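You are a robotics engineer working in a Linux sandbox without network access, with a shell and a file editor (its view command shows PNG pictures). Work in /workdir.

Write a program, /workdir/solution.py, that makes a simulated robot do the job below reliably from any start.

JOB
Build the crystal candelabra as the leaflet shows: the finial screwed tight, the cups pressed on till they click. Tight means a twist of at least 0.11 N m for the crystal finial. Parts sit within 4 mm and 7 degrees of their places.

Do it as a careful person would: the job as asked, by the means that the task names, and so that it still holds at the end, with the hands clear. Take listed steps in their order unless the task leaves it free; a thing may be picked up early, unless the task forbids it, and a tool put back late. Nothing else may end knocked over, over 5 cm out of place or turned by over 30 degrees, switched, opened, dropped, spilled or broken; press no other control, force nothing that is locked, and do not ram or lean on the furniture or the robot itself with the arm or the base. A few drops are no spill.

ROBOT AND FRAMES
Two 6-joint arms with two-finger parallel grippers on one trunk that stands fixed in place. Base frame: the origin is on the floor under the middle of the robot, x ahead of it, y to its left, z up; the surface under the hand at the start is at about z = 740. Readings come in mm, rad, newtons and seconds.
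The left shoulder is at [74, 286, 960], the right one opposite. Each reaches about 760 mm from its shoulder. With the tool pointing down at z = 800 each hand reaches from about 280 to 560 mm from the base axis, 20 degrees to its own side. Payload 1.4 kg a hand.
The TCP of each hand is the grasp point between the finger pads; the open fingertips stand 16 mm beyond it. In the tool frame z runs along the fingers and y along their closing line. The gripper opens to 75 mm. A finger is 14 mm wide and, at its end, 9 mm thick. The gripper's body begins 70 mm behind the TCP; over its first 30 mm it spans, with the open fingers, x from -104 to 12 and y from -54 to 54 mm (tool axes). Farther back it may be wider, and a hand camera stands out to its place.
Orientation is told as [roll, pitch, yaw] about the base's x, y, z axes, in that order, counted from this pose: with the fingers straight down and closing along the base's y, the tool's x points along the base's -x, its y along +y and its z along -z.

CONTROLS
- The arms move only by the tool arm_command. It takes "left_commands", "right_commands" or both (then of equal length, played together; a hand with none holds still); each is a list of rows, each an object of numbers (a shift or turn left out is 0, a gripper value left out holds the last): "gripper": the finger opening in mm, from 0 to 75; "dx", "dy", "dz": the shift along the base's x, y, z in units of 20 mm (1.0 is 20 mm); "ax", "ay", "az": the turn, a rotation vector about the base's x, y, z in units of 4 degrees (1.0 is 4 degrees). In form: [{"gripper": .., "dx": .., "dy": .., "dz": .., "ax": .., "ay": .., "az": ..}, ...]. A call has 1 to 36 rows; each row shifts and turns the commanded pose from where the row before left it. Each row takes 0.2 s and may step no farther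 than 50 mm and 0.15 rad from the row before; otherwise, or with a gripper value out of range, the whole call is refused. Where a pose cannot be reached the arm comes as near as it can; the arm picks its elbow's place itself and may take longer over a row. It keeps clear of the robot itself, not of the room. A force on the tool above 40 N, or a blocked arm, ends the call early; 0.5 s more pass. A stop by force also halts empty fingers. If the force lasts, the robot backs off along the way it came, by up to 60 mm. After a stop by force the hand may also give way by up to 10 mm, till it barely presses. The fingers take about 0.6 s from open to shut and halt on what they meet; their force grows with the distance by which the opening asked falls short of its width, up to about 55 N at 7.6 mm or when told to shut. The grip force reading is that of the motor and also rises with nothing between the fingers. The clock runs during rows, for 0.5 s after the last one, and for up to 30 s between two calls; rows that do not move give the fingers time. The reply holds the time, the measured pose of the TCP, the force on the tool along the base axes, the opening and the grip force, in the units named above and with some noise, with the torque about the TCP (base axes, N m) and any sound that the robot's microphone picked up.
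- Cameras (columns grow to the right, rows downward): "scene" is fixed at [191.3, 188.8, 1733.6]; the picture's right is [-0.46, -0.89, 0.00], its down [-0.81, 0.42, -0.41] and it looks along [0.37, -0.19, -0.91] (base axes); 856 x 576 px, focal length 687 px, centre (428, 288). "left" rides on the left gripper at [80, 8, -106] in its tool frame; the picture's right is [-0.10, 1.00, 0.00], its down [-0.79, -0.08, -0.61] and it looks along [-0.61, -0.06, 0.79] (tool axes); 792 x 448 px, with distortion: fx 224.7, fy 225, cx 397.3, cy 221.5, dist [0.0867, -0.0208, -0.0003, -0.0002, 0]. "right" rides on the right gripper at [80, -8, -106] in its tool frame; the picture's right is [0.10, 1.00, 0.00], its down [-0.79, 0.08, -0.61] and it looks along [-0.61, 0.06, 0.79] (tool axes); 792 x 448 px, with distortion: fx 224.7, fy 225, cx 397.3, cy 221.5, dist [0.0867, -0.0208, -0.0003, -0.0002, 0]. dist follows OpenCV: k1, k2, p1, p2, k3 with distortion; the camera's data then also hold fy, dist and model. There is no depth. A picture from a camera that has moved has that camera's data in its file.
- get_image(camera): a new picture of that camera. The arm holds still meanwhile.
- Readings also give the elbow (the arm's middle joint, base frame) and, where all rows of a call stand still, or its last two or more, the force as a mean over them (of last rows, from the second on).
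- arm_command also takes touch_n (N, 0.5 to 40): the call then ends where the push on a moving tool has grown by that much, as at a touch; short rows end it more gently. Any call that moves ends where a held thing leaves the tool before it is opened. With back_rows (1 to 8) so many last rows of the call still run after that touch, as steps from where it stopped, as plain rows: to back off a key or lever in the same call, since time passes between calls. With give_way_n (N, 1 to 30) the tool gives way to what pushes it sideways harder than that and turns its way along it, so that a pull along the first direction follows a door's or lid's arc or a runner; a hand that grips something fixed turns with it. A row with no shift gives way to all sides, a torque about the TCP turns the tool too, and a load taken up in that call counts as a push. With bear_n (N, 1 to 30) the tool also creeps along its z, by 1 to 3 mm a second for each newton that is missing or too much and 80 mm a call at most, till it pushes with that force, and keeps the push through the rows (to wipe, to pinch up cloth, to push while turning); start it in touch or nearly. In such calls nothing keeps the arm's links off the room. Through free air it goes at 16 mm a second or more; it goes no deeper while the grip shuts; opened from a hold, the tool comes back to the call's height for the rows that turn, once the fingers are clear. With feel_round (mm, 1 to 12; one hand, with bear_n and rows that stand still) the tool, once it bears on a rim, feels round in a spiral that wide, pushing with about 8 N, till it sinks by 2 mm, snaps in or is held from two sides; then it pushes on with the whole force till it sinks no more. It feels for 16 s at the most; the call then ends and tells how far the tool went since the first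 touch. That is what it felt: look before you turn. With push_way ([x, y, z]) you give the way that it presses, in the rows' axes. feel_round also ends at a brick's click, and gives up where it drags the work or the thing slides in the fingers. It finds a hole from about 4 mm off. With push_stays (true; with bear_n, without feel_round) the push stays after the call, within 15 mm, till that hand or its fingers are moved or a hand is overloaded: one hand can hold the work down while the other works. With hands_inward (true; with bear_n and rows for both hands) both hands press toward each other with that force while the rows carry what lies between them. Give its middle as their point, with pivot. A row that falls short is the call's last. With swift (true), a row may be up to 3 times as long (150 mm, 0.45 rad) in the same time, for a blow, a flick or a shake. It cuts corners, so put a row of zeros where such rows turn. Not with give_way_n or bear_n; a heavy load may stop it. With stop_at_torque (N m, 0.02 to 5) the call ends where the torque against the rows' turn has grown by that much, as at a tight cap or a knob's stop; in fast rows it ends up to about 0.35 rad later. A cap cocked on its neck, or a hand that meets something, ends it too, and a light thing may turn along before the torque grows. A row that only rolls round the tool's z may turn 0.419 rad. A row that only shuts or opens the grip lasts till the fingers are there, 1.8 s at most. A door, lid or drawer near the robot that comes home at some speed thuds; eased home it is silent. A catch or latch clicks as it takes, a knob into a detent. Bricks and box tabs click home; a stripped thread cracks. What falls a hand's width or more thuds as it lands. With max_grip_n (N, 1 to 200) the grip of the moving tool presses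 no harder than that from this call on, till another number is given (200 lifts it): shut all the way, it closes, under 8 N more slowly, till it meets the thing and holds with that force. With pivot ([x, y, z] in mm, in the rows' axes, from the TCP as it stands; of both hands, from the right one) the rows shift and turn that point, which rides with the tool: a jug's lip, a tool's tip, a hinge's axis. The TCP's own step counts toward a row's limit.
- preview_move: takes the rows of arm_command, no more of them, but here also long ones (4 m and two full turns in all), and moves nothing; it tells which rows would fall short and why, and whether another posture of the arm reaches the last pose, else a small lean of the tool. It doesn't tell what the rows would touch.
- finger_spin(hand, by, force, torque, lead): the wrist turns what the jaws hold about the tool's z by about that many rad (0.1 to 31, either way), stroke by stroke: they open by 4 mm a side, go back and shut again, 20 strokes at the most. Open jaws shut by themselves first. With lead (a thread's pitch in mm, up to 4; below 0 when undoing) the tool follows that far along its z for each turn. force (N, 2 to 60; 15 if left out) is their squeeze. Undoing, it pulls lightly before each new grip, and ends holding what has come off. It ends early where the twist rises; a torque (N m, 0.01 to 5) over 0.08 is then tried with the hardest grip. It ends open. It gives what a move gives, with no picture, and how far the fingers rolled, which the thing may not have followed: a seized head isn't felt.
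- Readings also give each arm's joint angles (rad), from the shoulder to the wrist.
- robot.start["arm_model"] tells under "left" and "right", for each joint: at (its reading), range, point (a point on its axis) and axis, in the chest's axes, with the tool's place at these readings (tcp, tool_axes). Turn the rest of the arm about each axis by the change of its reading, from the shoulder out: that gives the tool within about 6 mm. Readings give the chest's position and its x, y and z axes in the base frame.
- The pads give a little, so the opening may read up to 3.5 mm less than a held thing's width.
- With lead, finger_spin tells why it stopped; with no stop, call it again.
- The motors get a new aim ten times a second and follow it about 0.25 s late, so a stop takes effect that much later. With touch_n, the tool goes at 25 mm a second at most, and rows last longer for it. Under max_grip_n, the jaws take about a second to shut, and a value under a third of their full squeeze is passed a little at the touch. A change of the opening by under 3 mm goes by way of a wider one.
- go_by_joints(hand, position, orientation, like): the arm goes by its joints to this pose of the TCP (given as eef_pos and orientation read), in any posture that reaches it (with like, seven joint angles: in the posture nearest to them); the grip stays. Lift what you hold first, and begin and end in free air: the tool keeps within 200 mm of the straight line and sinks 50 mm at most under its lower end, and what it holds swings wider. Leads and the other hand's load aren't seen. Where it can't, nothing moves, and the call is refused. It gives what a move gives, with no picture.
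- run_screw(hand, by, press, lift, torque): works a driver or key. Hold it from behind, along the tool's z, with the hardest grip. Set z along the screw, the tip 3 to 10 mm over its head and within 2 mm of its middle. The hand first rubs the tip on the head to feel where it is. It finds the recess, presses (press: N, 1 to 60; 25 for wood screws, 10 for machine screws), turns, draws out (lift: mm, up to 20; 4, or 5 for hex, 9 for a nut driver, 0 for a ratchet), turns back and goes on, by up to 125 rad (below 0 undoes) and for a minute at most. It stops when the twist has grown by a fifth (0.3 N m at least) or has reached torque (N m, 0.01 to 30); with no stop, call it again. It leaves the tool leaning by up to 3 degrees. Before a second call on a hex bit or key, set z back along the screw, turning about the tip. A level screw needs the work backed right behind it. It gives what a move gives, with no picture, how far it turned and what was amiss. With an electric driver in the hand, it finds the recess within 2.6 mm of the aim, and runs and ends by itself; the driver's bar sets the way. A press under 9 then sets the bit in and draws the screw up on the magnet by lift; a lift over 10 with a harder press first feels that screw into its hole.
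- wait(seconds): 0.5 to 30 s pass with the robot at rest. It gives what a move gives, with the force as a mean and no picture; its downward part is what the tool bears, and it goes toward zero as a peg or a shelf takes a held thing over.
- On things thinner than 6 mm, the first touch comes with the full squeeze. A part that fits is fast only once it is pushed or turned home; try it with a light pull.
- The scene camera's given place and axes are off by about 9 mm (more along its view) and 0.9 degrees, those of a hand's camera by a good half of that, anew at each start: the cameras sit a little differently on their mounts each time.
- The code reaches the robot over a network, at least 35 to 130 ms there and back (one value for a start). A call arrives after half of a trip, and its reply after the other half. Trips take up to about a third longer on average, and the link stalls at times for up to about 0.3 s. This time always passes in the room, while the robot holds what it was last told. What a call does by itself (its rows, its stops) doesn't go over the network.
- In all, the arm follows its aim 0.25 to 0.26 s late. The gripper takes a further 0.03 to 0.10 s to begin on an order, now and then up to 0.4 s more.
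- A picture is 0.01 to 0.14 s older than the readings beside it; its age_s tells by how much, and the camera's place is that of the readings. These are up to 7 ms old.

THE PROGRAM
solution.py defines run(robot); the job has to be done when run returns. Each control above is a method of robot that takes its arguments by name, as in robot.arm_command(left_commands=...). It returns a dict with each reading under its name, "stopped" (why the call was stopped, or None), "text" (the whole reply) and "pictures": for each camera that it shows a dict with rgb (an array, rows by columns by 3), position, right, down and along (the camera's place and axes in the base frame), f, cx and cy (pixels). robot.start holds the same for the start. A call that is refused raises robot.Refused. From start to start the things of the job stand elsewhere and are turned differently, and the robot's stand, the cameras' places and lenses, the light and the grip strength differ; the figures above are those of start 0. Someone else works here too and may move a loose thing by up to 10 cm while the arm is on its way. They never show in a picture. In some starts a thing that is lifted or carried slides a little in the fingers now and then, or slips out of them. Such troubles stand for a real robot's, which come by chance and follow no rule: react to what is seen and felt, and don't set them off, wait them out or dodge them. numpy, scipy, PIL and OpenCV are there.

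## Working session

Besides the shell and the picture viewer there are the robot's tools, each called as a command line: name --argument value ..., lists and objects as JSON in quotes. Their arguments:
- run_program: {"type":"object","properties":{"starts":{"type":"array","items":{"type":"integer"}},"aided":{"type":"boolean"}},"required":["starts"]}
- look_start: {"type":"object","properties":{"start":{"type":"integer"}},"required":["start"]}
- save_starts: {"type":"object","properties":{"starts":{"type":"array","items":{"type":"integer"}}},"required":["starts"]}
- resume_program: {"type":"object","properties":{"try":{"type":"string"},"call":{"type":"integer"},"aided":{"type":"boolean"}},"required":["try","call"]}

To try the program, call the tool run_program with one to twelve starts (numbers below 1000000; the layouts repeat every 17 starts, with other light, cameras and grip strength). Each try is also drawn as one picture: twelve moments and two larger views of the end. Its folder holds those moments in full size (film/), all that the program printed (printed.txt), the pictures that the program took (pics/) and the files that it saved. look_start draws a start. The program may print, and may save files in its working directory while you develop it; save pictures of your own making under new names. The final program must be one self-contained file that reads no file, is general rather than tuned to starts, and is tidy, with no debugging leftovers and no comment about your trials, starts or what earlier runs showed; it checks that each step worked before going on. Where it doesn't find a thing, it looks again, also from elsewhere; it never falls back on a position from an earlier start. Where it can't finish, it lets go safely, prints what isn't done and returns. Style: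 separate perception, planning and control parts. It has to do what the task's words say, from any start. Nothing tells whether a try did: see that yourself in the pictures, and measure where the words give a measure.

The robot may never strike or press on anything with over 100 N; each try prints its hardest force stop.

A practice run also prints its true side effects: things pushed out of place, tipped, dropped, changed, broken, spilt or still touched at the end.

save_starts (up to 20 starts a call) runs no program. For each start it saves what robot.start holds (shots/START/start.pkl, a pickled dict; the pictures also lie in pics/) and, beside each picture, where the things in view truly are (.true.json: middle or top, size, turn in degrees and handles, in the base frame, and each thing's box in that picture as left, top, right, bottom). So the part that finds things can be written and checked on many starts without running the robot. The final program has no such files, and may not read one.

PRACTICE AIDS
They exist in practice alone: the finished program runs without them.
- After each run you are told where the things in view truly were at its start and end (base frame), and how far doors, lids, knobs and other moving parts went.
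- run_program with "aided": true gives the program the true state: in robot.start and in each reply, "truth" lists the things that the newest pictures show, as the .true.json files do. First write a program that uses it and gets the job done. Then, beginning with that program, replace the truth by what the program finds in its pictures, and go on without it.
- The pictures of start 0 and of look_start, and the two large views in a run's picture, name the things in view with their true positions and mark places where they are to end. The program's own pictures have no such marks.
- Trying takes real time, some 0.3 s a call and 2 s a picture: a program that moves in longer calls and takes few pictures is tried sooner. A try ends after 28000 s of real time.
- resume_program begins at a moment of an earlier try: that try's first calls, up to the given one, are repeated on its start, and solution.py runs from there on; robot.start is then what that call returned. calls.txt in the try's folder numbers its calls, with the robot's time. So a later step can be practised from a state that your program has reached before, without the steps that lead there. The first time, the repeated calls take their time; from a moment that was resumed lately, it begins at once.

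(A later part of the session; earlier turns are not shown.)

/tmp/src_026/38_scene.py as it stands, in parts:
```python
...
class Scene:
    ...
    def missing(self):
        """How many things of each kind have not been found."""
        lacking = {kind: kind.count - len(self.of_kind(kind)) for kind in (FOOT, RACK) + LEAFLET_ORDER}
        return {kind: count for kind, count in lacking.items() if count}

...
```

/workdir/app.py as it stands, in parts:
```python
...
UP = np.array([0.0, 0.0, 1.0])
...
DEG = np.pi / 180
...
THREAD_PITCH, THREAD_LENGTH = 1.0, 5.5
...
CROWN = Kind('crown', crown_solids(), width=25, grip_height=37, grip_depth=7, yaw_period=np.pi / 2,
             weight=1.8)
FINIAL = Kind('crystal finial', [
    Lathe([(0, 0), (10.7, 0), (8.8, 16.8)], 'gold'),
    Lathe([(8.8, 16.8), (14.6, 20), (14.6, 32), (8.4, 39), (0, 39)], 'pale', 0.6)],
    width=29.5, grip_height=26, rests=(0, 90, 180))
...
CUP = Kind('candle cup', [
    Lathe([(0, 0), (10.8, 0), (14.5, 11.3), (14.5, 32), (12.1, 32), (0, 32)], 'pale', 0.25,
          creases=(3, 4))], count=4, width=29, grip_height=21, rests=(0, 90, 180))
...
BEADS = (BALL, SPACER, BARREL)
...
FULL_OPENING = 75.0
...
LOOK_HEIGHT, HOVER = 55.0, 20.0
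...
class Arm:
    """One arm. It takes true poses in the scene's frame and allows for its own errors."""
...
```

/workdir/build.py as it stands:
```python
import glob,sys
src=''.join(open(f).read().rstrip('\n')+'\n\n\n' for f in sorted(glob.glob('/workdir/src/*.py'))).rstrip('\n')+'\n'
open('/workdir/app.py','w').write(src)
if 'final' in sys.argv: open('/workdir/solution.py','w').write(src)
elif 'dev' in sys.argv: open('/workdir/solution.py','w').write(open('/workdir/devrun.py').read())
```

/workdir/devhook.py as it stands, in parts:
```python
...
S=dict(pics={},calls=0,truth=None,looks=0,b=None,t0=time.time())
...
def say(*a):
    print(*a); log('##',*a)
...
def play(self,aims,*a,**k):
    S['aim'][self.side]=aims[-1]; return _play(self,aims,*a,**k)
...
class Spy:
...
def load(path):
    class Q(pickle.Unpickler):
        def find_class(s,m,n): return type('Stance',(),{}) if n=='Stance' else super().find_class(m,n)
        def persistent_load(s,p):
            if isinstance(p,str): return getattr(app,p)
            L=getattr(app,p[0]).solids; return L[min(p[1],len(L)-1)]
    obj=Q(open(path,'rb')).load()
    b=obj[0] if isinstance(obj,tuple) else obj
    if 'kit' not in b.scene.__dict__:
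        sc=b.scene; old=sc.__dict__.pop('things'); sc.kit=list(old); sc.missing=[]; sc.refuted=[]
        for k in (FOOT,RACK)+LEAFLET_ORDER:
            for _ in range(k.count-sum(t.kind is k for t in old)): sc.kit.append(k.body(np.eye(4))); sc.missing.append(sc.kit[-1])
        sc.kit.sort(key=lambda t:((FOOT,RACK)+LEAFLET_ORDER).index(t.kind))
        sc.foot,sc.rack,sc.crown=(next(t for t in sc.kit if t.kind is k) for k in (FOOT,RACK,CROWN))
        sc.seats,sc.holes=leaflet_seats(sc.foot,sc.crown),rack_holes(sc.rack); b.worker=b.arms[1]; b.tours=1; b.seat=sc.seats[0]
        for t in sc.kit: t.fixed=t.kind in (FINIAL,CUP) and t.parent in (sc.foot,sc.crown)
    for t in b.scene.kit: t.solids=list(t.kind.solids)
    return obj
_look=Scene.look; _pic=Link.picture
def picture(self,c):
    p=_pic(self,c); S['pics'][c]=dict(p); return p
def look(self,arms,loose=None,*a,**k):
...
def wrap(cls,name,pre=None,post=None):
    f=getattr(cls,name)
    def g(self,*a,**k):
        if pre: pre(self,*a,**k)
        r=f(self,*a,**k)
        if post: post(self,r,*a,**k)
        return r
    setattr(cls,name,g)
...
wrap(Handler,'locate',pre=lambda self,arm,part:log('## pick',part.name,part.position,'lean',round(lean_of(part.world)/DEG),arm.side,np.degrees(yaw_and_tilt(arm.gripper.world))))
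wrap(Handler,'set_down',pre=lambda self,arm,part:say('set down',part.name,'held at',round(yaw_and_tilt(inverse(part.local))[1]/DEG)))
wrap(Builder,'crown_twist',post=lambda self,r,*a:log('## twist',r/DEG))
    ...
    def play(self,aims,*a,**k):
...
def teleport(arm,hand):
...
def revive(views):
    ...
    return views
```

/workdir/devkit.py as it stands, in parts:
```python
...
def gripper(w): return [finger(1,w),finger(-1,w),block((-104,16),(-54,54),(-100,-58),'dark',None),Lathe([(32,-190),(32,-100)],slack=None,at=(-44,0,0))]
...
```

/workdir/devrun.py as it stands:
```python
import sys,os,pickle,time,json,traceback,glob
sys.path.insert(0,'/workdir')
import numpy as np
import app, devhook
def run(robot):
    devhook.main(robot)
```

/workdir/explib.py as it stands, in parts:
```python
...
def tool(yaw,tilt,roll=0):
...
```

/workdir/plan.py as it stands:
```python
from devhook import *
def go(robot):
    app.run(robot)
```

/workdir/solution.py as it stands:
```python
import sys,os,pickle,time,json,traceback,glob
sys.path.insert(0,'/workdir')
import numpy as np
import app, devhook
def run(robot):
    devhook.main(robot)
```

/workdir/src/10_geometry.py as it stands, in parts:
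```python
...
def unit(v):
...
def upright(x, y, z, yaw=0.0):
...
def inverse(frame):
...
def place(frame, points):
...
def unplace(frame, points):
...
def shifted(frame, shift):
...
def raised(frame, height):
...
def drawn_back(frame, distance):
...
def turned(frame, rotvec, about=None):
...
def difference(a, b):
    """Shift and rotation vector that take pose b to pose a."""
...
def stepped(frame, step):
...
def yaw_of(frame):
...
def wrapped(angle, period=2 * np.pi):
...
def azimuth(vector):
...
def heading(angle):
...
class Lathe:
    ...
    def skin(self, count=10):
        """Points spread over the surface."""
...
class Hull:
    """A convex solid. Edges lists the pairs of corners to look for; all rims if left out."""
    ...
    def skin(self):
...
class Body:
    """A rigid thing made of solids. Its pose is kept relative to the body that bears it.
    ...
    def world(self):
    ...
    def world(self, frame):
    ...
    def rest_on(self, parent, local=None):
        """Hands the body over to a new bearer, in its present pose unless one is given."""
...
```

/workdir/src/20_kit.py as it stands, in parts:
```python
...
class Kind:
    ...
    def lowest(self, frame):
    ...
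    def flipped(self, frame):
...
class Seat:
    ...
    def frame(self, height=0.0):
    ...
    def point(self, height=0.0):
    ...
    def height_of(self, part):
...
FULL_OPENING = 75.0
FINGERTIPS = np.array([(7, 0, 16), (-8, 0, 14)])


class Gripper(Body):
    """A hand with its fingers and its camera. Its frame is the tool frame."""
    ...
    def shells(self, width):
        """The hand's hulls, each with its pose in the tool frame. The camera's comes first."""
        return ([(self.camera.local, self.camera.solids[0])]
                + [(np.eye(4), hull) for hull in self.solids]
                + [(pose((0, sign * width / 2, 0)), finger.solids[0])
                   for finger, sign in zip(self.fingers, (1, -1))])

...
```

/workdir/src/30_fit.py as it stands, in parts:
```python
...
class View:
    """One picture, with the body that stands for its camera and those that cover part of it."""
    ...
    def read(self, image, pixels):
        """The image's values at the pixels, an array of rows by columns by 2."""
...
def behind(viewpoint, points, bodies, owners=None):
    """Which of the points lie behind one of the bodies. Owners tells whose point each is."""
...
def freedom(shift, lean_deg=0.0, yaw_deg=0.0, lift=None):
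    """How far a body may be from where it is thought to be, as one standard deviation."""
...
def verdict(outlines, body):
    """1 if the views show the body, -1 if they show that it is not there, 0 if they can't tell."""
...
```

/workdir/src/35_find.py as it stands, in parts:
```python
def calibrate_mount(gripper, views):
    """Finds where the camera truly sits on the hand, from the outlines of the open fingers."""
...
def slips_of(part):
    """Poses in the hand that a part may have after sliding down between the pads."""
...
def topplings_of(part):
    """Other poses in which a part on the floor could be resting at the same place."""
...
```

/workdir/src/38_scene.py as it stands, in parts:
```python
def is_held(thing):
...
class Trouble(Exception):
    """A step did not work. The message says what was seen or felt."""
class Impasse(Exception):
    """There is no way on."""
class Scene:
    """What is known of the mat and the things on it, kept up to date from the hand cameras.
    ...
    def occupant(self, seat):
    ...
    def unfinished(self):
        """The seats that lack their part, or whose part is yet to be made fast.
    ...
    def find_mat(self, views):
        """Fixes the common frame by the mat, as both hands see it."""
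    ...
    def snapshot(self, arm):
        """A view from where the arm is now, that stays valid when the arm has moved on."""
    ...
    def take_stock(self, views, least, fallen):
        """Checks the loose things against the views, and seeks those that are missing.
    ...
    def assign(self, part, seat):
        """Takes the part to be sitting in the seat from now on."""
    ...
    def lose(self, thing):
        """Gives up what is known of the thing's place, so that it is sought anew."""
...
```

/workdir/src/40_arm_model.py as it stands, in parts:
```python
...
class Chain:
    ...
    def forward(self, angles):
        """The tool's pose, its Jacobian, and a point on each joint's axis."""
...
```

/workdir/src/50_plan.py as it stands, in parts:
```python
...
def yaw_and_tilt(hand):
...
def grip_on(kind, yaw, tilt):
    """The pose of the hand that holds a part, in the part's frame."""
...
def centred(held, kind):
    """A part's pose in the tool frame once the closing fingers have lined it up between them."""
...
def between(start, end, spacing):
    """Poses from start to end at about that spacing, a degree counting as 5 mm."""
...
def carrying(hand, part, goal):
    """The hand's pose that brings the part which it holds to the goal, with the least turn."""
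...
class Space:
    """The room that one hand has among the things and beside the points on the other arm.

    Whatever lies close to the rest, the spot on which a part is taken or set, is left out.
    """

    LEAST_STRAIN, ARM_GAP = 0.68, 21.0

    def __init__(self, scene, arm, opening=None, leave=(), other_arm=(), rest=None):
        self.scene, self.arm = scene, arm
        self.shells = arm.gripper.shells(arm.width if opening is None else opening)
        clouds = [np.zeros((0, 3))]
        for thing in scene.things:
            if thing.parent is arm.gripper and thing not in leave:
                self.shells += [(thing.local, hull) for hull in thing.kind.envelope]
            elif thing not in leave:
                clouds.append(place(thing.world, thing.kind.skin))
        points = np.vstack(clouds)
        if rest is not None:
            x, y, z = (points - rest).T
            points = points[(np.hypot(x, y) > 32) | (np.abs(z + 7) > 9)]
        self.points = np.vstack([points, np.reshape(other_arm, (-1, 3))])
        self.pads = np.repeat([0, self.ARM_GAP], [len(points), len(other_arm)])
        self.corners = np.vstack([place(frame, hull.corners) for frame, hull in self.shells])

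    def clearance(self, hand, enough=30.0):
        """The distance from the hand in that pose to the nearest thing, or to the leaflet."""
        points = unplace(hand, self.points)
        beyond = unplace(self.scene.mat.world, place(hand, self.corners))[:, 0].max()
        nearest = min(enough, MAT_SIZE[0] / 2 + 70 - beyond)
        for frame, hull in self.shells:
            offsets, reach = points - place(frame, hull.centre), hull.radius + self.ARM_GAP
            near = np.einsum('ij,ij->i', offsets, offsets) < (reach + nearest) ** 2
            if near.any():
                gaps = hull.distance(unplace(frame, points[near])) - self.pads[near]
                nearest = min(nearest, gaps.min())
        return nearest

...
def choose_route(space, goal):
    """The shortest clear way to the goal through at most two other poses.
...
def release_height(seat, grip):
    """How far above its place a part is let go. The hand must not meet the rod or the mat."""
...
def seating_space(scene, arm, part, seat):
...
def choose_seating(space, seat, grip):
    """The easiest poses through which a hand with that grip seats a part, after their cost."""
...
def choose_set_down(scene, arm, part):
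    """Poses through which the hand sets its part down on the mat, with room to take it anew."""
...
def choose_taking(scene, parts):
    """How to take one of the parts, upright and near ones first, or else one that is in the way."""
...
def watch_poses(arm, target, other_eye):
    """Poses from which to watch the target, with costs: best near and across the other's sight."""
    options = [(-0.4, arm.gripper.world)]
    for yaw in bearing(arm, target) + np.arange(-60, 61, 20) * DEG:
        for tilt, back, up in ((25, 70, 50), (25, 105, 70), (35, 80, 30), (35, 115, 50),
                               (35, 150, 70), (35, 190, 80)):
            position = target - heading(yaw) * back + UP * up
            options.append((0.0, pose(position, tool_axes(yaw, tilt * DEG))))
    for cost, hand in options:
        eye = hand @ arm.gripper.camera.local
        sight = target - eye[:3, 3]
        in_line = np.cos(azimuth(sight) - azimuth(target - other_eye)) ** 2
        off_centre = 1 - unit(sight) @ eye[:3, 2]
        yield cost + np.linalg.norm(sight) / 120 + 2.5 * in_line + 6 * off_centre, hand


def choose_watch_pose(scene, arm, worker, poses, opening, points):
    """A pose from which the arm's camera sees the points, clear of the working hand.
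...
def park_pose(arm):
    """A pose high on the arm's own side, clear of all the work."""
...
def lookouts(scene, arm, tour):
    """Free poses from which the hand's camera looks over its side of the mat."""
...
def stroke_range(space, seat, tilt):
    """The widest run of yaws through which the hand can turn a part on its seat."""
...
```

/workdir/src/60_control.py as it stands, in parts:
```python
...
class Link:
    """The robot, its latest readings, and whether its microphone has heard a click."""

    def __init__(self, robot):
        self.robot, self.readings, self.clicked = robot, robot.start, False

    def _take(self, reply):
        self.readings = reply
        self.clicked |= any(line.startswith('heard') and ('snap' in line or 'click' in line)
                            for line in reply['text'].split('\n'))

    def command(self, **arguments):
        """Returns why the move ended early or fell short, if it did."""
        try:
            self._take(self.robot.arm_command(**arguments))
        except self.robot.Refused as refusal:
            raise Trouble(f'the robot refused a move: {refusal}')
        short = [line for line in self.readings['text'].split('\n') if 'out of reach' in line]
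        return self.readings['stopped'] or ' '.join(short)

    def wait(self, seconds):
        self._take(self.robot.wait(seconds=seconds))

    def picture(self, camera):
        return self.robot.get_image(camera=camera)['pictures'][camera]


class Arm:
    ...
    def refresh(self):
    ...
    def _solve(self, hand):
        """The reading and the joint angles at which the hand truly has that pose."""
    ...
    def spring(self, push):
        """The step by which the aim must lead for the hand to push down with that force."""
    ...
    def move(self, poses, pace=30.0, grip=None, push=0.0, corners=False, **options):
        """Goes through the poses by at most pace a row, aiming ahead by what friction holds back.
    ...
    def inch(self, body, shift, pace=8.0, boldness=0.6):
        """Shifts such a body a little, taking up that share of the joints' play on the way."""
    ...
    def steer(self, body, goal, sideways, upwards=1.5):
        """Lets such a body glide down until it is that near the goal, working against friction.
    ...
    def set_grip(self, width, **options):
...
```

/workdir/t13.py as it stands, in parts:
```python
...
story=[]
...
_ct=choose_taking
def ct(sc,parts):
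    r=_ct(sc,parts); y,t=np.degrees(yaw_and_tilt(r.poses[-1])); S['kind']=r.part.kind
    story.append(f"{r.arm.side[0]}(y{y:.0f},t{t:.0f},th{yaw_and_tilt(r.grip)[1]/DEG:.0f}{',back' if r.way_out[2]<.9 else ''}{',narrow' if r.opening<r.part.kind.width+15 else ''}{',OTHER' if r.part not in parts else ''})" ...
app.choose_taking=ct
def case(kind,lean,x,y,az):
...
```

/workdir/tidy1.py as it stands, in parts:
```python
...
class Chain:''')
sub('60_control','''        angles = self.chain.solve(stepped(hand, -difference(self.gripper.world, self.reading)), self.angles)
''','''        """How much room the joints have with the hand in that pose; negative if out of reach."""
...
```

```bash
cd /workdir && cat > src/70_job.py <<'E'
class Wrench:
    """A hand that turns the finial clockwise on its seat, in strokes from one yaw to another.

    Height is how far the finial is reckoned to be above its place.
    """

    OPENING, SNUG_TORQUE = FINIAL.width + 14, 0.13

    def __init__(self, arm, seat, tilt, height, low, high):
        self.arm, self.seat, self.tilt, self.low, self.high = arm, seat, tilt, low, high
        self.height, self.strokes = float(np.clip(height - 0.5, 1, THREAD_LENGTH)), 0
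        whole_thread = 2 * np.pi * THREAD_LENGTH / THREAD_PITCH
        self.most_strokes = 12 + 1.5 * whole_thread / (high - low)

    @property
    def yaw(self):
        yaw = yaw_and_tilt(inverse(self.seat.frame()) @ self.arm.gripper.world)[0]
        middle = (self.low + self.high) / 2
        return middle + wrapped(yaw - middle)

    def pose(self, yaw):
        return self.seat.frame(self.height) @ grip_on(FINIAL, yaw, self.tilt)

    def _sweep(self, end, **options):
        yaws = np.linspace(self.yaw, end, int(abs(end - self.yaw) / 0.135) + 2)[1:]
        self.arm.move([self.pose(yaw) for yaw in yaws], 43, **options)

    def regrip(self, squeeze):
        self.arm.set_grip(self.OPENING)
        self._sweep(self.high)
        self.arm.set_grip(0, max_grip_n=squeeze)
        if abs(self.arm.width - FINIAL.width) > 5:
            raise Trouble(f'the fingers closed to {self.arm.width} mm on the finial')

    def run_down(self):
        """Makes one stroke. Returns whether the finial began to resist."""
        if self.yaw - self.low < 20 * DEG or self.arm.width > FINIAL.width + 5:
            self.regrip(25)
        self.height = max(1.0, self.height - THREAD_PITCH * (self.yaw - self.low) / (2 * np.pi))
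        self.strokes += 1
        try:
            if self.height < 1.1:
                self._sweep(self.low, stop_at_torque=self.SNUG_TORQUE)
            else:
                self._sweep(self.low, push=2.0 if self.strokes < 3 else 0.0)
        except Resistance:
            return True
        return False

    def turn(self, angle, squeeze):
        if self.yaw - angle < self.low:
            self.regrip(squeeze)
        aim = self.arm.aim
        axis = self.seat.point() + aim[:3, 3] - self.arm.gripper.position
        self.arm.play(between(aim, turned(aim, -UP * angle, axis), 20))


class Handler:
    """Moves the hands about the scene: to look, to take a part and to set it down again."""

    def __init__(self, robot):
        self.link = Link(robot)
        self.arms = [Arm(self.link, side) for side in ('left', 'right')]
        self.scene = Scene(self.link, self.arms)
        self.worker, self.tours = self.arms[0], 0

    def other(self, arm):
        return next(other for other in self.arms if other is not arm)

    def held_by(self, arm):
        return next((thing for thing in self.scene.things if thing.parent is arm.gripper), None)

    def space(self, arm, opening=None, leave=()):
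        """The room that the hand has with the other arm where it is now."""
        other = self.other(arm)
        return Space(self.scene, arm, opening, leave, other.skin(other.gripper.world))

    def travel(self, arm, goal, grip=None, ask_way=True):
        """Moves the hand through free air, once the other one has made way if need be."""
        if grip is None and (np.abs(difference(goal, arm.gripper.world)) < freedom(9, 2, 2)).all():
            return
        try:
            way = choose_route(self.space(arm, max(grip or 0, arm.width)), goal)
        except Trouble:
            if not ask_way:
                raise
            self.park(self.other(arm), ask_way=False)
            way = choose_route(self.space(arm, max(grip or 0, arm.width)), goal)
        part = self.held_by(arm)
        arm.move(way, 26 if part else 40, grip, -part.kind.weight if part else 0, corners=True)

    def park(self, arm, ask_way=True):
        self.travel(arm, park_pose(arm), ask_way=ask_way)

    def approach(self, arm, poses, grip=None):
        """Goes to the first of the poses, with the other hand clear of them all."""
        space = self.space(arm, grip, leave=self.scene.things)
        if min(space.clearance(hand) for hand in poses) < 20:
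            self.park(self.other(arm))
        self.travel(arm, poses[0], grip)

    def watch(self, worker, poses, opening, points):
        """Sends the other hand to where its camera sees the points."""
        watcher = self.other(worker)
        hand = choose_watch_pose(self.scene, watcher, worker, poses, opening, points)
        self.travel(watcher, hand, FULL_OPENING if watcher.width < 70 else None)

    def get_bearings(self):
        """Calibrates the cameras on the fingers and finds the mat, if need be from other places."""
        pictures = self.link.readings['pictures']
        for attempt in range(4):
            views = [View(pictures[arm.side], arm.gripper.camera) for arm in self.arms]
            fits = [calibrate_mount(arm.gripper, [view]) for arm, view in zip(self.arms, views)]
            if min(fits) > 0.5 - 0.05 * attempt and self.scene.find_mat(views):
                return
            for arm in self.arms:
                arm.move([turned(park_pose(arm), (0, 6 * DEG * attempt, 0))], grip=FULL_OPENING)
            pictures = {arm.side: self.link.picture(arm.side) for arm in self.arms}
        raise Impasse('the fingers and the mat are not made out')

    def search(self):
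        """Looks over the mat from one place after another, until nothing is missing."""
        for least in (0.42, 0.36, 0.33, Scene.SEEN):
            views = []
            for arm in self.arms:
                for hand in lookouts(self.scene, arm, self.tours):
                    self.travel(arm, hand, None if self.held_by(arm) else 20)
                    views.append(self.scene.snapshot(arm))
            self.scene.take_stock(views, least, fallen=bool(self.scene.upset) or self.tours > 3)
            self.tours += 1
            if not self.scene.missing:
                return

    def observe(self, part, slip, arms=None):
        """Looks how the part lies in the hand or on its seat, and how the candelabra stands.

        Slip is how far the part may be from where it is thought to be. Returns the verdict on it.
        """
        foot, crown = self.scene.foot, self.scene.crown
        loose = {foot: freedom(1, 0.25, lift=0),
                 part: freedom(slip, 0.3 * slip, slip if part.kind.yaw_period else 0)}
        if crown.parent is foot and part is not crown:
            loose[crown] = freedom(0.4, 0.4, 2)
        guesses = {part: slips_of(part)} if is_held(part) else None
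        outlines = self.scene.look(arms or self.arms, loose, guesses=guesses)
        for thing in loose if arms is None else ():
            if thing is not part and verdict(outlines, thing) < 0:
                self.scene.lose(thing)
                raise Trouble(f'the {thing.name} is not seen where it was')
        return verdict(outlines, part)

    def locate(self, arm, part):
        """Takes a close look at a part that is about to be taken."""
        kind, lying = part.kind, abs(part.world[2, 2]) < 0.97
        slack = freedom(4, 0, 6 if lying else 3 if kind.yaw_period else 0,
                        lift=3 if part.parent in (self.scene.foot, self.scene.crown) else 0)
        guesses = None
        if part.parent is None and len(kind.rests) > 1 and part in self.scene.upset:
            guesses = {part: topplings_of(part)}
        if verdict(self.scene.look([arm], {part: slack}, (16, 8, 3), guesses), part) < 1:
            self.scene.lose(part)
            raise Trouble(f'the {part.name} is not seen where it was')

    def plan_taking(self, parts):
        """A way to take one of the parts. Where there is none, their places are doubted."""
        taking = choose_taking(self.scene, parts)
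        if taking is None:
            for part in parts:
                self.scene.lose(part)
            raise Trouble(f'no hand can take the {parts[0].name}')
        return taking

    def close_on(self, arm, part):
        """Shuts the fingers, which stand round the part."""
        arm.set_grip(0, max_grip_n=part.kind.squeeze)
        if abs(arm.width - part.kind.width) > 5:
            self.scene.lose(part)
            raise Trouble(f'the fingers closed to {arm.width} mm on the {part.name}')
        part.rest_on(arm.gripper, centred(inverse(arm.gripper.world) @ part.world, part.kind))

    def grasp(self, taking):
        """Brings a hand to a part and closes it."""
        arm, part = taking.arm, taking.part
        self.worker = arm
        self.approach(arm, taking.poses, taking.opening)
        self.locate(arm, part)
        if part.kind in BEADS and taking.frame[:3, 2] @ part.world[:3, 2] < 0:
            part.world = part.kind.flipped(part.world)
        if np.linalg.norm(difference(part.world, taking.frame) * np.repeat([1, 40], 3)) > 12:
            raise Trouble(f'the {part.name} has been moved')
        grip = part.world @ taking.grip
        arm.move([shifted(grip, 35 * taking.way_out), raised(grip, 6)], 14)
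        arm.steer(arm.gripper, grip[:3, 3], 1.8, 1.8)
        self.close_on(arm, part)

    def pick_up(self, taking):
        arm, part = taking.arm, taking.part
        lift = (25 + part.kind.sunk * (part.parent is not None)) / max(taking.way_out[2], 0.5)
        self.grasp(taking)
        arm.move([shifted(arm.gripper.world, taking.way_out * lift)], 10, push=-part.kind.weight)
        if self.observe(part, 2.5, [arm]) < 0:
            raise Trouble(f'the {part.name} is not seen in the hand')
        return part

    def set_down(self, arm):
        """Puts what the hand holds on the mat. It is sought anew, for it may settle either way."""
        part = self.held_by(arm)
        if part is None:
            return
        high, low = choose_set_down(self.scene, arm, part)
        self.approach(arm, [high, low])
        self.observe(part, 2.5, [arm])
        low = raised(low, max(0, self.scene.level + 1 - part.kind.lowest(low @ part.local)))
        arm.move([low], 8, push=-part.kind.weight)
        arm.set_grip(part.kind.width + 12)
        self.scene.lose(part)
        arm.move([drawn_back(low, 45)], 16)

    def has_clicked(self, part, seat):
        near = np.linalg.norm(part.position - seat.point()) < 12
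        return part.kind is CUP and near and self.link.clicked

    def withdraw(self, seat):
        """Gets the working hand clear after a step has failed, with its part if it still has it."""
        arm = self.worker
        self.link.wait(0.5)
        arm.refresh()
        part = self.held_by(arm)
        if part and self.has_clicked(part, seat):
            self.scene.assign(part, seat)
            part.fixed = True
        elif part and arm.width > 0.4 * part.kind.width:
            rise = seat.depth + HOVER - seat.height_of(part)
            if rise > 0 and np.hypot(*unplace(seat.frame(), part.position)[:2]) < 15:
                arm.move([raised(arm.gripper.world, rise)], 8, push=-part.kind.weight)
            return
        elif part:
            self.scene.lose(part)
        if arm.width < seat.kind.width + 8:
            arm.set_grip(seat.kind.width + 12)
        space = self.space(arm)
        if space.clearance(arm.gripper.world) < 15 or space.height(arm.gripper.world) < 35:
            arm.move([drawn_back(arm.gripper.world, 45)], 16)


# ========================================================================== the job


class Builder(Handler):
    """Takes the leaflet's steps one by one, checks each, and tries again what did not work."""

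    TRIES_A_STEP, TRIES_IN_ALL = 9, 70

    def __init__(self, robot):
        super().__init__(robot)
        self.seat = self.scene.seats[0]

    def build(self):
        """Fills the seats in their order. The mat is looked over before and once more after."""
        self.get_bearings()
        failures = 0
        for _ in range(self.TRIES_IN_ALL):
            try:
                if failures:
                    self.recover(failures)
                elif not self.tours or not self.scene.unfinished():
                    self.search()
                if not self.scene.unfinished():
                    return
                self.seat = self.scene.unfinished()[0]
                self.complete(self.seat)
                failures = 0
            except Trouble as trouble:
                print(f'A step did not work: {trouble}.')
                failures += 1
                if failures == self.TRIES_A_STEP:
                    break
        raise Impasse('too many steps did not work')

    def recover(self, failures):
        """Clears up after a failed step. After several, the part is taken afresh."""
        self.withdraw(self.seat)
        if failures % 4 == 0:
            self.set_down(self.worker)
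        if self.scene.missing or failures % 3 == 0:
            self.search()

    def complete(self, seat):
        """Brings a part to the seat, unless one sits there loosely, and makes it fast."""
        if seat.bearer not in self.scene.things:
            raise Impasse(f'the {seat.bearer.name} is not found')
        part, self.link.clicked = self.scene.occupant(seat), False
        if part:
            self.grasp(self.plan_taking([part]))
        else:
            part = self.fetch(seat)
            self.link.clicked = False
            self.align(self.worker, part, seat)
            self.enter(self.worker, part, seat)
        finish = {CUP: self.press, FINIAL: self.tighten}.get(seat.kind, self.slide)
        finish(self.worker, part, seat)
        self.let_go(self.worker, part, seat)

    def spares(self, kind):
        if not self.scene.spares(kind):
            self.search()
        if not self.scene.spares(kind):
            raise Impasse(f'no {kind.name} is found')
        return self.scene.spares(kind)

    def fetch(self, seat):
        """Carries a part over the seat. One that is held amiss is set down and taken anew."""
        for _ in range(5):
            part = (self.held_by(self.worker)
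                    or self.pick_up(self.plan_taking(self.spares(seat.kind))))
            arm = self.worker
            space = seating_space(self.scene, arm, part, seat)
            poses = part.kind is seat.kind and choose_seating(space, seat, inverse(part.local))[1]
            if poses:
                mouth = np.array([seat.point(seat.depth + height) + 8 * heading(angle)
                                  for height in np.linspace(-10, 25, 8) for angle in range(6)])
                passed = [poses[0], *poses[-2:], arm.gripper.world]
                self.watch(arm, passed, part.kind.width + 12, mouth)
                self.travel(arm, poses[0])
                return part
            self.set_down(arm)
            self.search()
        raise Trouble(f'no grip on the {seat.kind.name} suits its place')

    def align(self, arm, part, seat):
        """Brings the part that the hand holds to just over where it enters its seat."""
        if self.observe(part, 2.5) < 1:
            raise Trouble(f'the {part.name} is not seen in the hand')
        goal = carrying(arm.gripper.world, part, seat.frame(seat.depth + 13))
        arm.move([goal], 8, push=-part.kind.weight)
        arm.steer(part, seat.point(seat.depth + 7), 2, 2.5)
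        if self.observe(part, 1) < 1:
            raise Trouble(f'the {part.name} is not seen in the hand')

    def enter(self, arm, part, seat):
        """Lowers the part into the mouth of its seat. On the rim, it lightly feels round."""
        arm.steer(part, seat.point(seat.depth + 3), 0.6, 2.2)
        offsets = [np.zeros(3)] * 8 + [(1.4 + 0.08 * k) * heading(0.55 * k) for k in range(20)]
        for k, offset in enumerate(offsets):
            sideways = (seat.point(seat.depth) + offset - part.position) * (1, 1, 0)
            arm.inch(part, sideways - 3 * UP * (k < 6), boldness=0.5)
            if seat.height_of(part) < seat.depth - 3.5 or self.has_clicked(part, seat):
                return
        raise Trouble(f'the {part.name} does not enter')

    def slide(self, arm, part, seat):
        """Lowers the part that has entered its seat as far as the hand can go along."""
        low, start = release_height(seat, inverse(part.local)), seat.height_of(part)
        for height in np.linspace(start, low, int(np.ceil(max(start - low, 0) / 32)) + 1)[1:]:
            goal = carrying(arm.gripper.world, part, seat.frame(height))
            arm.move([goal], 7, push=-part.kind.weight)
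            if seat.height_of(part) > height + 9:
                break

    def press(self, arm, part, seat):
        """Presses a cup on its pin until it clicks. Between tries it settles in open fingers."""
        for _ in range(2):
            rest = arm.aim
            for push in (3, 6, 9):
                arm.play(between(arm.aim, stepped(rest, arm.spring(push)), 8))
                if self.link.clicked and push > 5:
                    break
            arm.play(between(arm.aim, rest, 14))
            if self.link.clicked:
                part.fixed = True
                return
            arm.set_grip(CUP.width + 7)
            part.rest_on(seat.bearer, raised(seat.local, 1.5))
            self.close_on(arm, part)
        raise Trouble('the cup does not click')

    def tighten(self, arm, part, seat):
        """Turns the finial down stroke by stroke, until the whole candelabra turns along.

        The felt holds the foot with about twice the twist that the finial needs. A hand that lies
        too flat to turn the finial leaves it loose on the rod, to be taken anew.
        """
        tilt, height = yaw_and_tilt(inverse(part.local))[1], seat.height_of(part)
        if tilt > 52 * DEG:
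            part.rest_on(seat.bearer, raised(seat.local, THREAD_LENGTH))
            return
        self.scene.assign(part, seat)
        space = Space(self.scene, arm, Wrench.OPENING, [part])
        wrench = Wrench(arm, seat, tilt, height, *stroke_range(space, seat, tilt))
        poses = [wrench.pose(yaw) for yaw in np.linspace(wrench.low, wrench.high, 13)]
        self.watch(arm, poses, Wrench.OPENING, place(self.scene.crown.world, CROWN.skin[::40]))
        while wrench.strokes < wrench.most_strokes:
            if wrench.run_down() and self.cinch(wrench):
                part.fixed = True
                return
        raise Trouble('the finial does not get tight')

    def crown_twist(self, watcher, widely):
        """Looks how far the crown is turned against the mat."""
        foot, crown = self.scene.foot, self.scene.crown
        guesses = [crown.local @ upright(0, 0, 0, yaw * DEG) for yaw in range(-10, -90, -10)]
        loose = {foot: freedom(1.5, 0.25, lift=0), crown: freedom(0.3, 0.3, 4)}
        self.scene.look([watcher], loose, guesses={crown: guesses} if widely else None)
        return yaw_of(crown.local)

    def cinch(self, wrench):
        """Turns on in small steps with a firm grip. Tells whether the crown has gone along."""
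        watcher = self.other(wrench.arm)
        before = self.crown_twist(watcher, widely=True)
        wrench.regrip(40)
        for step in [12] + [3.5] * 18:
            wrench.turn(step * DEG, 40)
            twist = self.crown_twist(watcher, widely=step > 8) - before
            if abs(wrapped(twist, CROWN.yaw_period)) > 2.5 * DEG:
                return True
        return False

    def let_go(self, arm, part, seat):
        arm.set_grip(part.kind.width + 12)
        self.scene.assign(part, seat)
        arm.move([drawn_back(arm.gripper.world, 45)], 16)
        if self.observe(part, 1.5) < 1 and not part.fixed:
            self.scene.lose(part)
            raise Trouble(f'the {part.name} is not seen in its place')

    def stand_down(self):
        """Lets go of whatever a hand still has, and takes both hands clear of the work."""
        if self.scene.mat is None:
            return
        steps = [(self.park, self.worker), (self.park, self.other(self.worker))]
        if self.scene.unfinished():
            steps = [(self.withdraw, self.seat), (self.set_down, self.worker)] + steps
        for step, argument in steps:
            try:
                step(argument)
            except Trouble as trouble:
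                print(f'While clearing away: {trouble}.')


def run(robot):
    builder = Builder(robot)
    try:
        builder.build()
    except Impasse as impasse:
        print(f'Stopping: {impasse}.')
    builder.stand_down()
    left = [seat.kind.name for seat in builder.scene.unfinished()]
    print('Not done: ' + ', '.join(left) + '.' if left else 'The candelabra is built.')
E
python3 - <<'E'
s=open('/workdir/devhook.py').read()
s=s.replace("""    for t in b.scene.kit: t.solids=list(t.kind.solids)
""","""    for t in b.scene.kit: t.solids=list(t.kind.solids)
    b.scene.__dict__.setdefault('upset',set()); b.link.__dict__.setdefault('clicked',False)
""")
s=s.replace("""wrap(Handler,'set_down',pre=lambda self,arm,part:say('set down',part.name,'held at',round(yaw_and_tilt(inverse(part.local))[1]/DEG)))""",
"""wrap(Handler,'set_down',pre=lambda self,arm:self.held_by(arm) and say('set down',self.held_by(arm).name,'held at',round(yaw_and_tilt(inverse(self.held_by(arm).local))[1]/DEG)))""")
open('/workdir/devhook.py','w').write(s)
s=open('/workdir/t13.py').read()
s=s.replace("r=_ct(sc,parts); y,t=","r=_ct(sc,parts)\n    if r is None: raise Trouble('no hand can take')\n    y,t=")
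open('/workdir/t13.py','w').write(s)
E
python3 build.py dev; awk 'length>100{print FILENAME":"FNR": "$0}' src/*.py; python3 -c "import app"
```

```text
(no output)
```

```bash
cd /workdir && export OMP_NUM_THREADS=1 OPENBLAS_NUM_THREADS=1 && cat > t18.py <<'E'
import sys; from devhook import *
import devhook; devhook.LOG=open('/dev/null','w'); devhook.dump=lambda *a:None
for f in sys.argv[1:]:
    b,views,least,fallen,truth=load(f); S['b']=b; revive(views); sc=b.scene
    sc0=[]; f1=Scene.strewn
    def strewn(self,views,kind,*a):
        r=f1(self,views,kind,*a); sc0.append((kind.name.split()[-1][:4],[round(float(s),2) for s,x in sorted(r,key=first,reverse=True)[:kind.count+1]])); return r
    Scene.strewn=strewn; t=time.time(); sc.take_stock(views,least,fallen); Scene.strewn=f1
    print(f[5:17],'%.0fs'%(time.time()-t),'missing',[t.name for t in sc.missing],'rackyaw %.1f'%((yaw_of(sc.rack.world)-yaw_of(sc.mat.world))/DEG),sc0,flush=True)
E
(python3 t18.py runs/032_start1{09,12,13,14}/looks/stock_8.pkl runs/028_start4/looks/stock_8.pkl > /tmp/a.txt &  python3 t18.py runs/032_start1{15,16,19,21}/looks/stock_8.pkl runs/032_start112/looks/stock_638.pkl > /tmp/b.txt; wait; cat /tmp/a.txt /tmp/b.txt)
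```

```text
032_start109 33s missing [] rackyaw -0.1 [('foot', [0.62, 0.31]), ('rack', [0.56]), ('crow', [0.68]), ('spac', [0.68, 0.5]), ('cup', [0.66, 0.64, 0.61, 0.61, 0.57]), ('fini', [0.66, 0.53]), ('bead', [0.6, 0.2]), ('bead', [0.71, 0.43])]
032_start112 26s missing [] rackyaw -0.1 [('foot', [0.63, 0.3]), ('rack', [0.6]), ('crow', [0.65]), ('spac', [0.68, 0.48]), ('cup', [0.62, 0.61, 0.61, 0.61, 0.53]), ('fini', [0.59, 0.51]), ('bead', [0.59, 0.2]), ('bead', [0.65, 0.43])]
032_start113 33s missing [] rackyaw -0.1 [('foot', [0.6, 0.29]), ('rack', [0.58]), ('crow', [0.67]), ('spac', [0.7, 0.49]), ('cup', [0.63, 0.62, 0.62, 0.61, 0.52]), ('fini', [0.6, 0.53]), ('bead', [0.54, 0.19]), ('bead', [0.66, 0.42])]
032_start114 27s missing [] rackyaw -0.1 [('foot', [0.62, 0.3]), ('rack', [0.55]), ('crow', [0.68]), ('spac', [0.68, 0.48]), ('cup', [0.63, 0.62, 0.62, 0.59, 0.54]), ('fini', [0.63, 0.52]), ('bead', [0.58, 0.2]), ('bead', [0.72, 0.42])]
028_start4/l 25s missing [] rackyaw -0.1 [('foot', [0.62, 0.28]), ('rack', [0.56]), ('crow', [0.7]), ('spac', [0.72, 0.49]), ('cup', [0.68, 0.63, 0.63, 0.63, 0.54]), ('fini', [0.67, 0.52]), ('bead', [0.63, 0.19]), ('bead', [0.74, 0.46])]
032_start115 33s missing [] rackyaw -0.1 [('foot', [0.62, 0.31]), ('rack', [0.59]), ('crow', [0.67]), ('spac', [0.69, 0.48]), ('cup', [0.63, 0.6, 0.59, 0.58, 0.53]), ('fini', [0.62, 0.52]), ('bead', [0.57, 0.2]), ('bead', [0.71, 0.44])]
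032_start116 27s missing [] rackyaw -0.2 [('foot', [0.61, 0.28]), ('rack', [0.54]), ('crow', [0.67]), ('spac', [0.68, 0.49]), ('cup', [0.65, 0.61, 0.61, 0.59, 0.5]), ('fini', [0.6, 0.52]), ('bead', [0.55, 0.2]), ('bead', [0.67, 0.44])]
032_start119 28s missing [] rackyaw -0.1 [('foot', [0.6, 0.25]), ('rack', [0.54]), ('crow', [0.68]), ('spac', [0.68, 0.47]), ('cup', [0.66, 0.63, 0.63, 0.62, 0.53]), ('fini', [0.62, 0.52]), ('bead', [0.58, 0.18]), ('bead', [0.71, 0.46])]
032_start121 32s missing [] rackyaw -0.2 [('foot', [0.63, 0.29]), ('rack', [0.56, 0.33]), ('crow', [0.65]), ('spac', [0.67, 0.52]), ('cup', [0.66, 0.61, 0.61, 0.61, 0.55]), ('fini', [0.63, 0.53]), ('bead', [0.6, 0.19]), ('bead', [0.7, 0.43])]
032_start112 14s missing [] rackyaw 0.1 [('rack', [0.67])]
```

```bash
cd /workdir && export OMP_NUM_THREADS=1 OPENBLAS_NUM_THREADS=1 && cat > t19.py <<'E'
# offline: watch poses along a run
import t13; from t13 import *
import re
GAP=float(sys.argv[2]); Space.ARM_GAP=GAP
_w=choose_watch_pose
def w(scene,arm,worker,poses,opening,points):
    h=_w(scene,arm,worker,poses,opening,points); eye=place(h,arm.gripper.camera.local[:3,3]); t=points.mean(0); oe=place(poses[0],worker.gripper.camera.local[:3,3])
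    covers=[Body('',[hull],poses[0]@f) for f,hull in worker.gripper.shells(opening)]+[x for x in scene.things if x.parent is not worker.gripper]+[Body('',[hull],h@f) for f,hull in arm.gripper.shells(75)[1:]]
    story.append('W d%.0f ang%.0f hid%.2f'%(np.linalg.norm(t-eye),abs(wrapped(azimuth(t-eye)-azimuth(t-oe)))/DEG,behind(eye,points,covers).mean())); return h
app.choose_watch_pose=w
_p=Handler.park
def park(self,arm,**k): story.append('park'); return _p(self,arm,**k)
Handler.park=park
fs=sorted(glob.glob(f'runs/{sys.argv[1]}/state_*.pkl'),key=lambda f:int(re.search(r'state_(\d+)',f)[1]))
for f in fs:
    b=S['b']=load(f); story.clear()
    if not b.scene.unfinished() or 'trouble' in f: continue
    seat=b.scene.unfinished()[0]; t=time.process_time()
    try:
        p=b.fetch(seat)
        if seat.kind is FINIAL:
            tilt=yaw_and_tilt(inverse(p.local))[1]; arm=b.worker; teleport(arm,seat.frame(4)@grip_on(FINIAL,yaw_and_tilt(inverse(seat.frame())@arm.gripper.world)[0],tilt)); b.scene.assign(p,seat)
            wr=Wrench(arm,seat,tilt,4,*stroke_range(Space(b.scene,arm,Wrench.OPENING,[p]),seat,tilt))
            b.watch(arm,[wr.pose(y) for y in np.linspace(wr.low,wr.high,13)],Wrench.OPENING,place(b.scene.crown.world,CROWN.skin[::40]))
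    except Trouble as e: story.append('FAIL '+str(e))
    print(seat.kind.name.split()[-1],'cpu%.1f'%(time.process_time()-t),*story,flush=True)
E
python3 t19.py 032_start116 0 > /tmp/a.txt & python3 t19.py 032_start116 21 > /tmp/b.txt; wait; paste /tmp/a.txt /tmp/b.txt | column -t -s$'\t'
```

```text
bash: column: command not found
```

```bash
paste /tmp/a.txt /tmp/b.txt | awk -F'\t' '{printf "%-85s | %s\n",$1,$2}'
```

```text
spacer cpu2.5 l(y-13,t45,th45) W d301 ang71 hid0.27                                   | spacer cpu2.7 l(y-13,t45,th45) W d344 ang111 hid0.17
bead cpu2.1 l(y-24,t45,th45) W d304 ang112 hid0.15                                    | bead cpu2.2 l(y-24,t45,th45) W d344 ang91 hid0.17
crown cpu2.5 l(y4,t35,th35) W d301 ang76 hid0.04                                      | crown cpu2.1 l(y4,t35,th35) W d344 ang96 hid0.04
finial cpu1.9 r(y12,t40,th40) W d287 ang73 hid0.00 W d328 ang53 hid0.36               | finial cpu1.9 r(y12,t40,th40) W d328 ang73 hid0.00 FAIL the left hand finds no place to watch from
drop cpu7.7 r(y53,t40,th40) W d301 ang103 hid0.12                                     | drop cpu7.5 r(y53,t40,th40) W d301 ang103 hid0.12
drop cpu2.8 r(y-1,t35,th35) W d328 ang71 hid0.19                                      | drop cpu1.9 r(y-1,t35,th35) W d377 ang126 hid0.15
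drop cpu2.3 r(y-7,t34,th35) W d287 ang86 hid0.15                                      | drop cpu2.0 r(y-7,t34,th35) W d328 ang86 hid0.15
drop cpu1.4 r(y22,t34,th35) W d287 ang90 hid0.12                                      | drop cpu1.6 r(y22,t34,th35) W d328 ang90 hid0.12
cup cpu1.9 r(y57,t35,th35) W d287 ang84 hid0.27                                       | cup cpu2.0 r(y57,t35,th35) W d328 ang84 hid0.27
cup cpu4.4 r(y61,t35,th35) W d287 ang83 hid0.27                                       | cup cpu4.4 r(y61,t35,th35) W d328 ang83 hid0.27
cup cpu2.6 r(y54,t30,th30) W d287 ang84 hid0.27                                       | cup cpu2.3 r(y54,t30,th30) W d328 ang84 hid0.27
cup cpu1.1 r(y-2,t30,th30) W d287 ang85 hid0.27                                       | cup cpu1.2 r(y-2,t30,th30) W d328 ang85 hid0.27
candle cpu3.6 r(y3,t55,th55) W d287 ang83 hid0.25                                     | candle cpu3.4 r(y3,t50,th50) W d328 ang83 hid0.25
candle cpu2.4 r(y-15,t50,th50) W d287 ang99 hid0.25                                   | candle cpu3.1 r(y-15,t50,th50) W d328 ang99 hid0.25
candle cpu2.7 r(y-32,t49,th50) W d328 ang91 hid0.25                                   | candle cpu2.4 r(y-32,t49,th50) W d328 ang91 hid0.25
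candle cpu2.5 r(y10,t48,th50) W d287 ang84 hid0.25                                    | candle cpu2.7 r(y10,t48,th50) W d328 ang84 hid0.25
```

```bash
cd /workdir && export OMP_NUM_THREADS=1 OPENBLAS_NUM_THREADS=1 && cat > t16.py <<'E'
from devhook import *
import re,collections
out,_,start=pickle.load(open('runs/033_start0/preview.pkl','rb'))
class R: pass
r=R(); r.start=start
link=Link(r); arms=[Arm(link,s) for s in('left','right')]
a=arms[1]; tool,J,pts=a.chain.forward(a.angles)
print('joint points in tool frame',unplace(tool,pts).round(),'axes',(J[3:].T@tool[:3,:3]).round(2),a.angles)
rows_out=[]
for i,W,path,text,gaps in out:
    rows=[int(x) for m in re.findall(r'fall short: row ([\d, ]+)',text) for x in re.findall(r'\d+',m)]
    if not rows or 'other arm' not in text: continue
    k=min(rows)-4
    if gaps[k]<18: continue
    w,o=arms[i],arms[1-i]; P=path[k]
    qw,qo=w._solve(W)[1],o._solve(P)[1]
    sk=place(P,o.gripper.skin(75)); loc=unplace(W,sk); d=np.linalg.norm(loc-(-44,0,-150),axis=1); m=d.argmin()
    sk2=place(W,w.gripper.skin(75)); loc2=unplace(P,sk2); d2=np.linalg.norm(loc2-(-44,0,-150),axis=1); m2=d2.argmin()
    print(round(gaps[k]),w.side[0],'qW',np.degrees(qw[3:]).round(),'qP',np.degrees(qo[3:]).round(),'inW',loc[m].round(),round(d[m]),'inP',loc2[m2].round(),round(d2[m2]),text[:12])
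E
python3 t16.py
```

```text
joint points in tool frame [[ 264.  -76.   95.]
 [ 245.  -71.   54.]
 [ 199.  -58. -206.]
 [ -44.    0. -240.]
 [ -82.    9. -166.]
 [ -44.    0. -131.]] axes [[-0.   0.  -1. ]
 [ 0.2  1.   0. ]
 [ 0.2  1.   0. ]
 [ 0.2  1.   0. ]
 [ 1.  -0.2  0. ]
 [-0.  -0.   1. ]] [0.2 0.2 1.5 1.5 1.6 0.2]
30 r qW [55. 87. -5.] qP [ 65. 116.  69.] inW [ -24.   77. -146.] 79 inP [ -66. -114. -142.] 117 left hand wo
27 r qW [61. 88. -3.] qP [ 77. 116.  62.] inW [ -35.   75. -146.] 76 inP [ -80. -105. -135.] 112 left hand wo
20 l qW [ 32. 108.  27.] qP [ 51. 110.  49.] inW [ -22.  -64. -156.] 68 inP [ -79.   88. -149.] 94 right hand w
19 r qW [ 19. 106.  13.] qP [ 65. 120.  63.] inW [ -25.   62. -195.] 79 inP [ -31.  -72. -152.] 73 left hand wo
20 r qW [ 40. 119.  53.] qP [ 68.  61. -70.] inW [ -49.   68. -162.] 69 inP [-155.  -13.  -84.] 130 left hand wo
41 l qW [14. 86. -3.] qP [ 73. 123.  69.] inW [ -55.  -84. -170.] 88 inP [ -62.  115. -137.] 118 right hand w
28 r qW [33. 92.  3.] qP [ 65. 115.  58.] inW [ -46.   76. -160.] 76 inP [ -65. -111. -146.] 113 left hand wo
35 l qW [25. 91.  1.] qP [ 68. 122.  70.] inW [ -57.  -81. -160.] 83 inP [ -76.  117. -132.] 122 right hand w
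33 l qW [ 27. 135.  51.] qP [ 43.  64. -45.] inW [ -57.  -72. -170.] 75 inP [-145.   78.  -74.] 148 right hand w
20 l qW [ 49. 136.  59.] qP [ 58.  69. -48.] inW [ -57.  -56. -201.] 76 inP [-111.   92. -107.] 122 right hand w
32 r qW [27. 98.  8.] qP [ 74. 117.  65.] inW [ -42.   77. -157.] 77 inP [ -59. -113. -132.] 116 left hand wo
24 r qW [ 38. 136.  54.] qP [ 63.  70. -42.] inW [ -72.   67. -201.] 89 inP [-120. -101.  -97.] 137 left hand wo
```

```bash
cd /workdir && export OMP_NUM_THREADS=1 OPENBLAS_NUM_THREADS=1 && cat > ed.py <<'E'
def sub(f,a,b,n=1):
    s=open(f'/workdir/src/{f}.py').read(); assert s.count(a)==n,(f,a,s.count(a)); open(f'/workdir/src/{f}.py','w').write(s.replace(a,b))
E
python3 - <<'E'
from ed import sub
sub('20_kit','''FINGERTIPS = np.array([(7, 0, 16), (-8, 0, 14)])
''','''FINGERTIPS = np.array([(7, 0, 16), (-8, 0, 14)])
WRIST_ROOM = Hull([(-44, 0, -160) + 66 * unit(way)
                   for way in itertools.product((-1, 0, 1), repeat=3) if any(way)])
''')
sub('20_kit','''                + [(np.eye(4), hull) for hull in self.solids]''','''                + [(np.eye(4), hull) for hull in self.solids + [WRIST_ROOM]]''')
sub('50_plan','''    LEAST_STRAIN, ARM_GAP = 0.68, 21.0
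''','''    LEAST_STRAIN, ARM_GAP = 0.68, 6.0
''')
sub('50_plan','''    Whatever lies close to the rest, the spot on which a part is taken or set, is left out.
''','''    Whatever lies close to the rest, the spot on which a part is taken or set, is left out.
    The gap to the other arm is widened each time that the robot has stopped for it.
''')
sub('50_plan','''        self.pads = np.repeat([0, self.ARM_GAP], [len(points), len(other_arm)])
''','''        self.arm_gap = self.ARM_GAP + 12 * min(arm.link.near_misses, 3)
        self.pads = np.repeat([0, self.arm_gap], [len(points), len(other_arm)])
''')
sub('50_plan','''hull.radius + self.ARM_GAP''','''hull.radius + self.arm_gap''')
sub('50_plan','''                               (35, 150, 70), (35, 190, 80)):''','''                               (35, 130, 60), (35, 150, 70), (35, 170, 75), (35, 190, 80),
                               (35, 225, 90), (35, 265, 100)):''')
sub('60_control','''    """The robot, its latest readings, and whether its microphone has heard a click."""''','''    """The robot, its latest readings, whether it has heard a click, and if its arms came near."""''')
sub('60_control','''        self.robot, self.readings, self.clicked = robot, robot.start, False
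''','''        self.robot, self.readings = robot, robot.start
        self.clicked, self.near_misses = False, 0
''')
sub('60_control','''        self.readings = reply
''','''        self.readings = reply
        self.near_misses += 'other arm' in reply['text']
''')
s=open('devhook.py').read().replace("b.link.__dict__.setdefault('clicked',False)","b.link.__dict__.setdefault('clicked',False); b.link.__dict__.setdefault('near_misses',0)"); open('devhook.py','w').write(s)
E
python3 build.py dev; grep -c "other arm" runs/032_*/dev.log; python3 t19.py 032_start116 6 > /tmp/a.txt & python3 t19.py 032_start113 6 > /tmp/b.txt; wait; paste /tmp/a.txt /tmp/b.txt | awk -F'\t' '{printf "%-85s | %s\n",$1,$2}'
```

```text
runs/032_start109/dev.log:0
runs/032_start112/dev.log:0
runs/032_start113/dev.log:2
runs/032_start114/dev.log:0
runs/032_start115/dev.log:0
runs/032_start116/dev.log:0
runs/032_start119/dev.log:0
runs/032_start121/dev.log:0
spacer cpu3.4 l(y-13,t45,th45) W d303 ang112 hid0.17                                  | spacer cpu3.5 l(y-39,t45,th45) W d279 ang115 hid0.17
bead cpu2.3 l(y-24,t45,th45) W d304 ang112 hid0.15                                    | bead cpu2.5 l(y-25,t45,th45) W d278 ang115 hid0.17
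crown cpu3.1 l(y4,t35,th35) W d303 ang96 hid0.04                                      | crown cpu2.9 l(y3,t35,th35) W d279 ang99 hid0.04
finial cpu2.2 r(y12,t40,th40) W d287 ang93 hid0.10 W d364 ang53 hid0.27               | finial cpu2.2 r(y11,t40,th40) W d301 ang95 hid0.10 W d378 ang55 hid0.36
drop cpu8.9 r(y53,t40,th40) W d301 ang103 hid0.12                                     | drop cpu8.5 r(y53,t40,th40) W d322 ang90 hid0.15
drop cpu3.0 r(y-1,t35,th35) W d328 ang71 hid0.19                                      | drop cpu3.1 r(y-2,t35,th35) W d301 ang122 hid0.17
drop cpu2.9 r(y-7,t34,th35) W d308 ang86 hid0.15                                      | drop cpu2.6 r(y4,t35,th35) W d322 ang89 hid0.15
drop cpu2.0 r(y22,t34,th35) W d308 ang90 hid0.12                                      | drop cpu2.0 r(y21,t35,th35) W d322 ang93 hid0.12
cup cpu2.8 r(y57,t35,th35) W d308 ang84 hid0.27                                       | cup cpu3.0 r(y56,t35,th35) W d322 ang86 hid0.29
cup cpu4.9 r(y61,t35,th35) W d308 ang83 hid0.27                                       | cup cpu5.5 r(y61,t35,th35) W d322 ang86 hid0.27
cup cpu2.7 r(y54,t30,th30) W d308 ang84 hid0.27                                       | cup cpu2.7 r(y53,t30,th30) W d322 ang86 hid0.29
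cup cpu1.6 r(y-2,t30,th30) W d308 ang85 hid0.27                                       | cup cpu1.5 r(y-3,t30,th30) W d322 ang88 hid0.29
candle cpu6.6 r(y-3,t55,th55) W d287 ang103 hid0.25                                   | candle cpu5.4 r(y2,t45,th45) W d322 ang86 hid0.25
candle cpu3.3 r(y-15,t50,th50) W d287 ang99 hid0.25                                   | candle cpu3.6 r(y-15,t50,th50) W d301 ang102 hid0.25
candle cpu2.9 r(y-32,t49,th50) W d308 ang91 hid0.25                                   | candle cpu2.9 r(y-21,t50,th50) W d322 ang94 hid0.25
candle cpu3.3 r(y10,t48,th50) W d287 ang104 hid0.25                                   | candle cpu4.1 r(y-2,t50,th50) W d322 ang87 hid0.25
```

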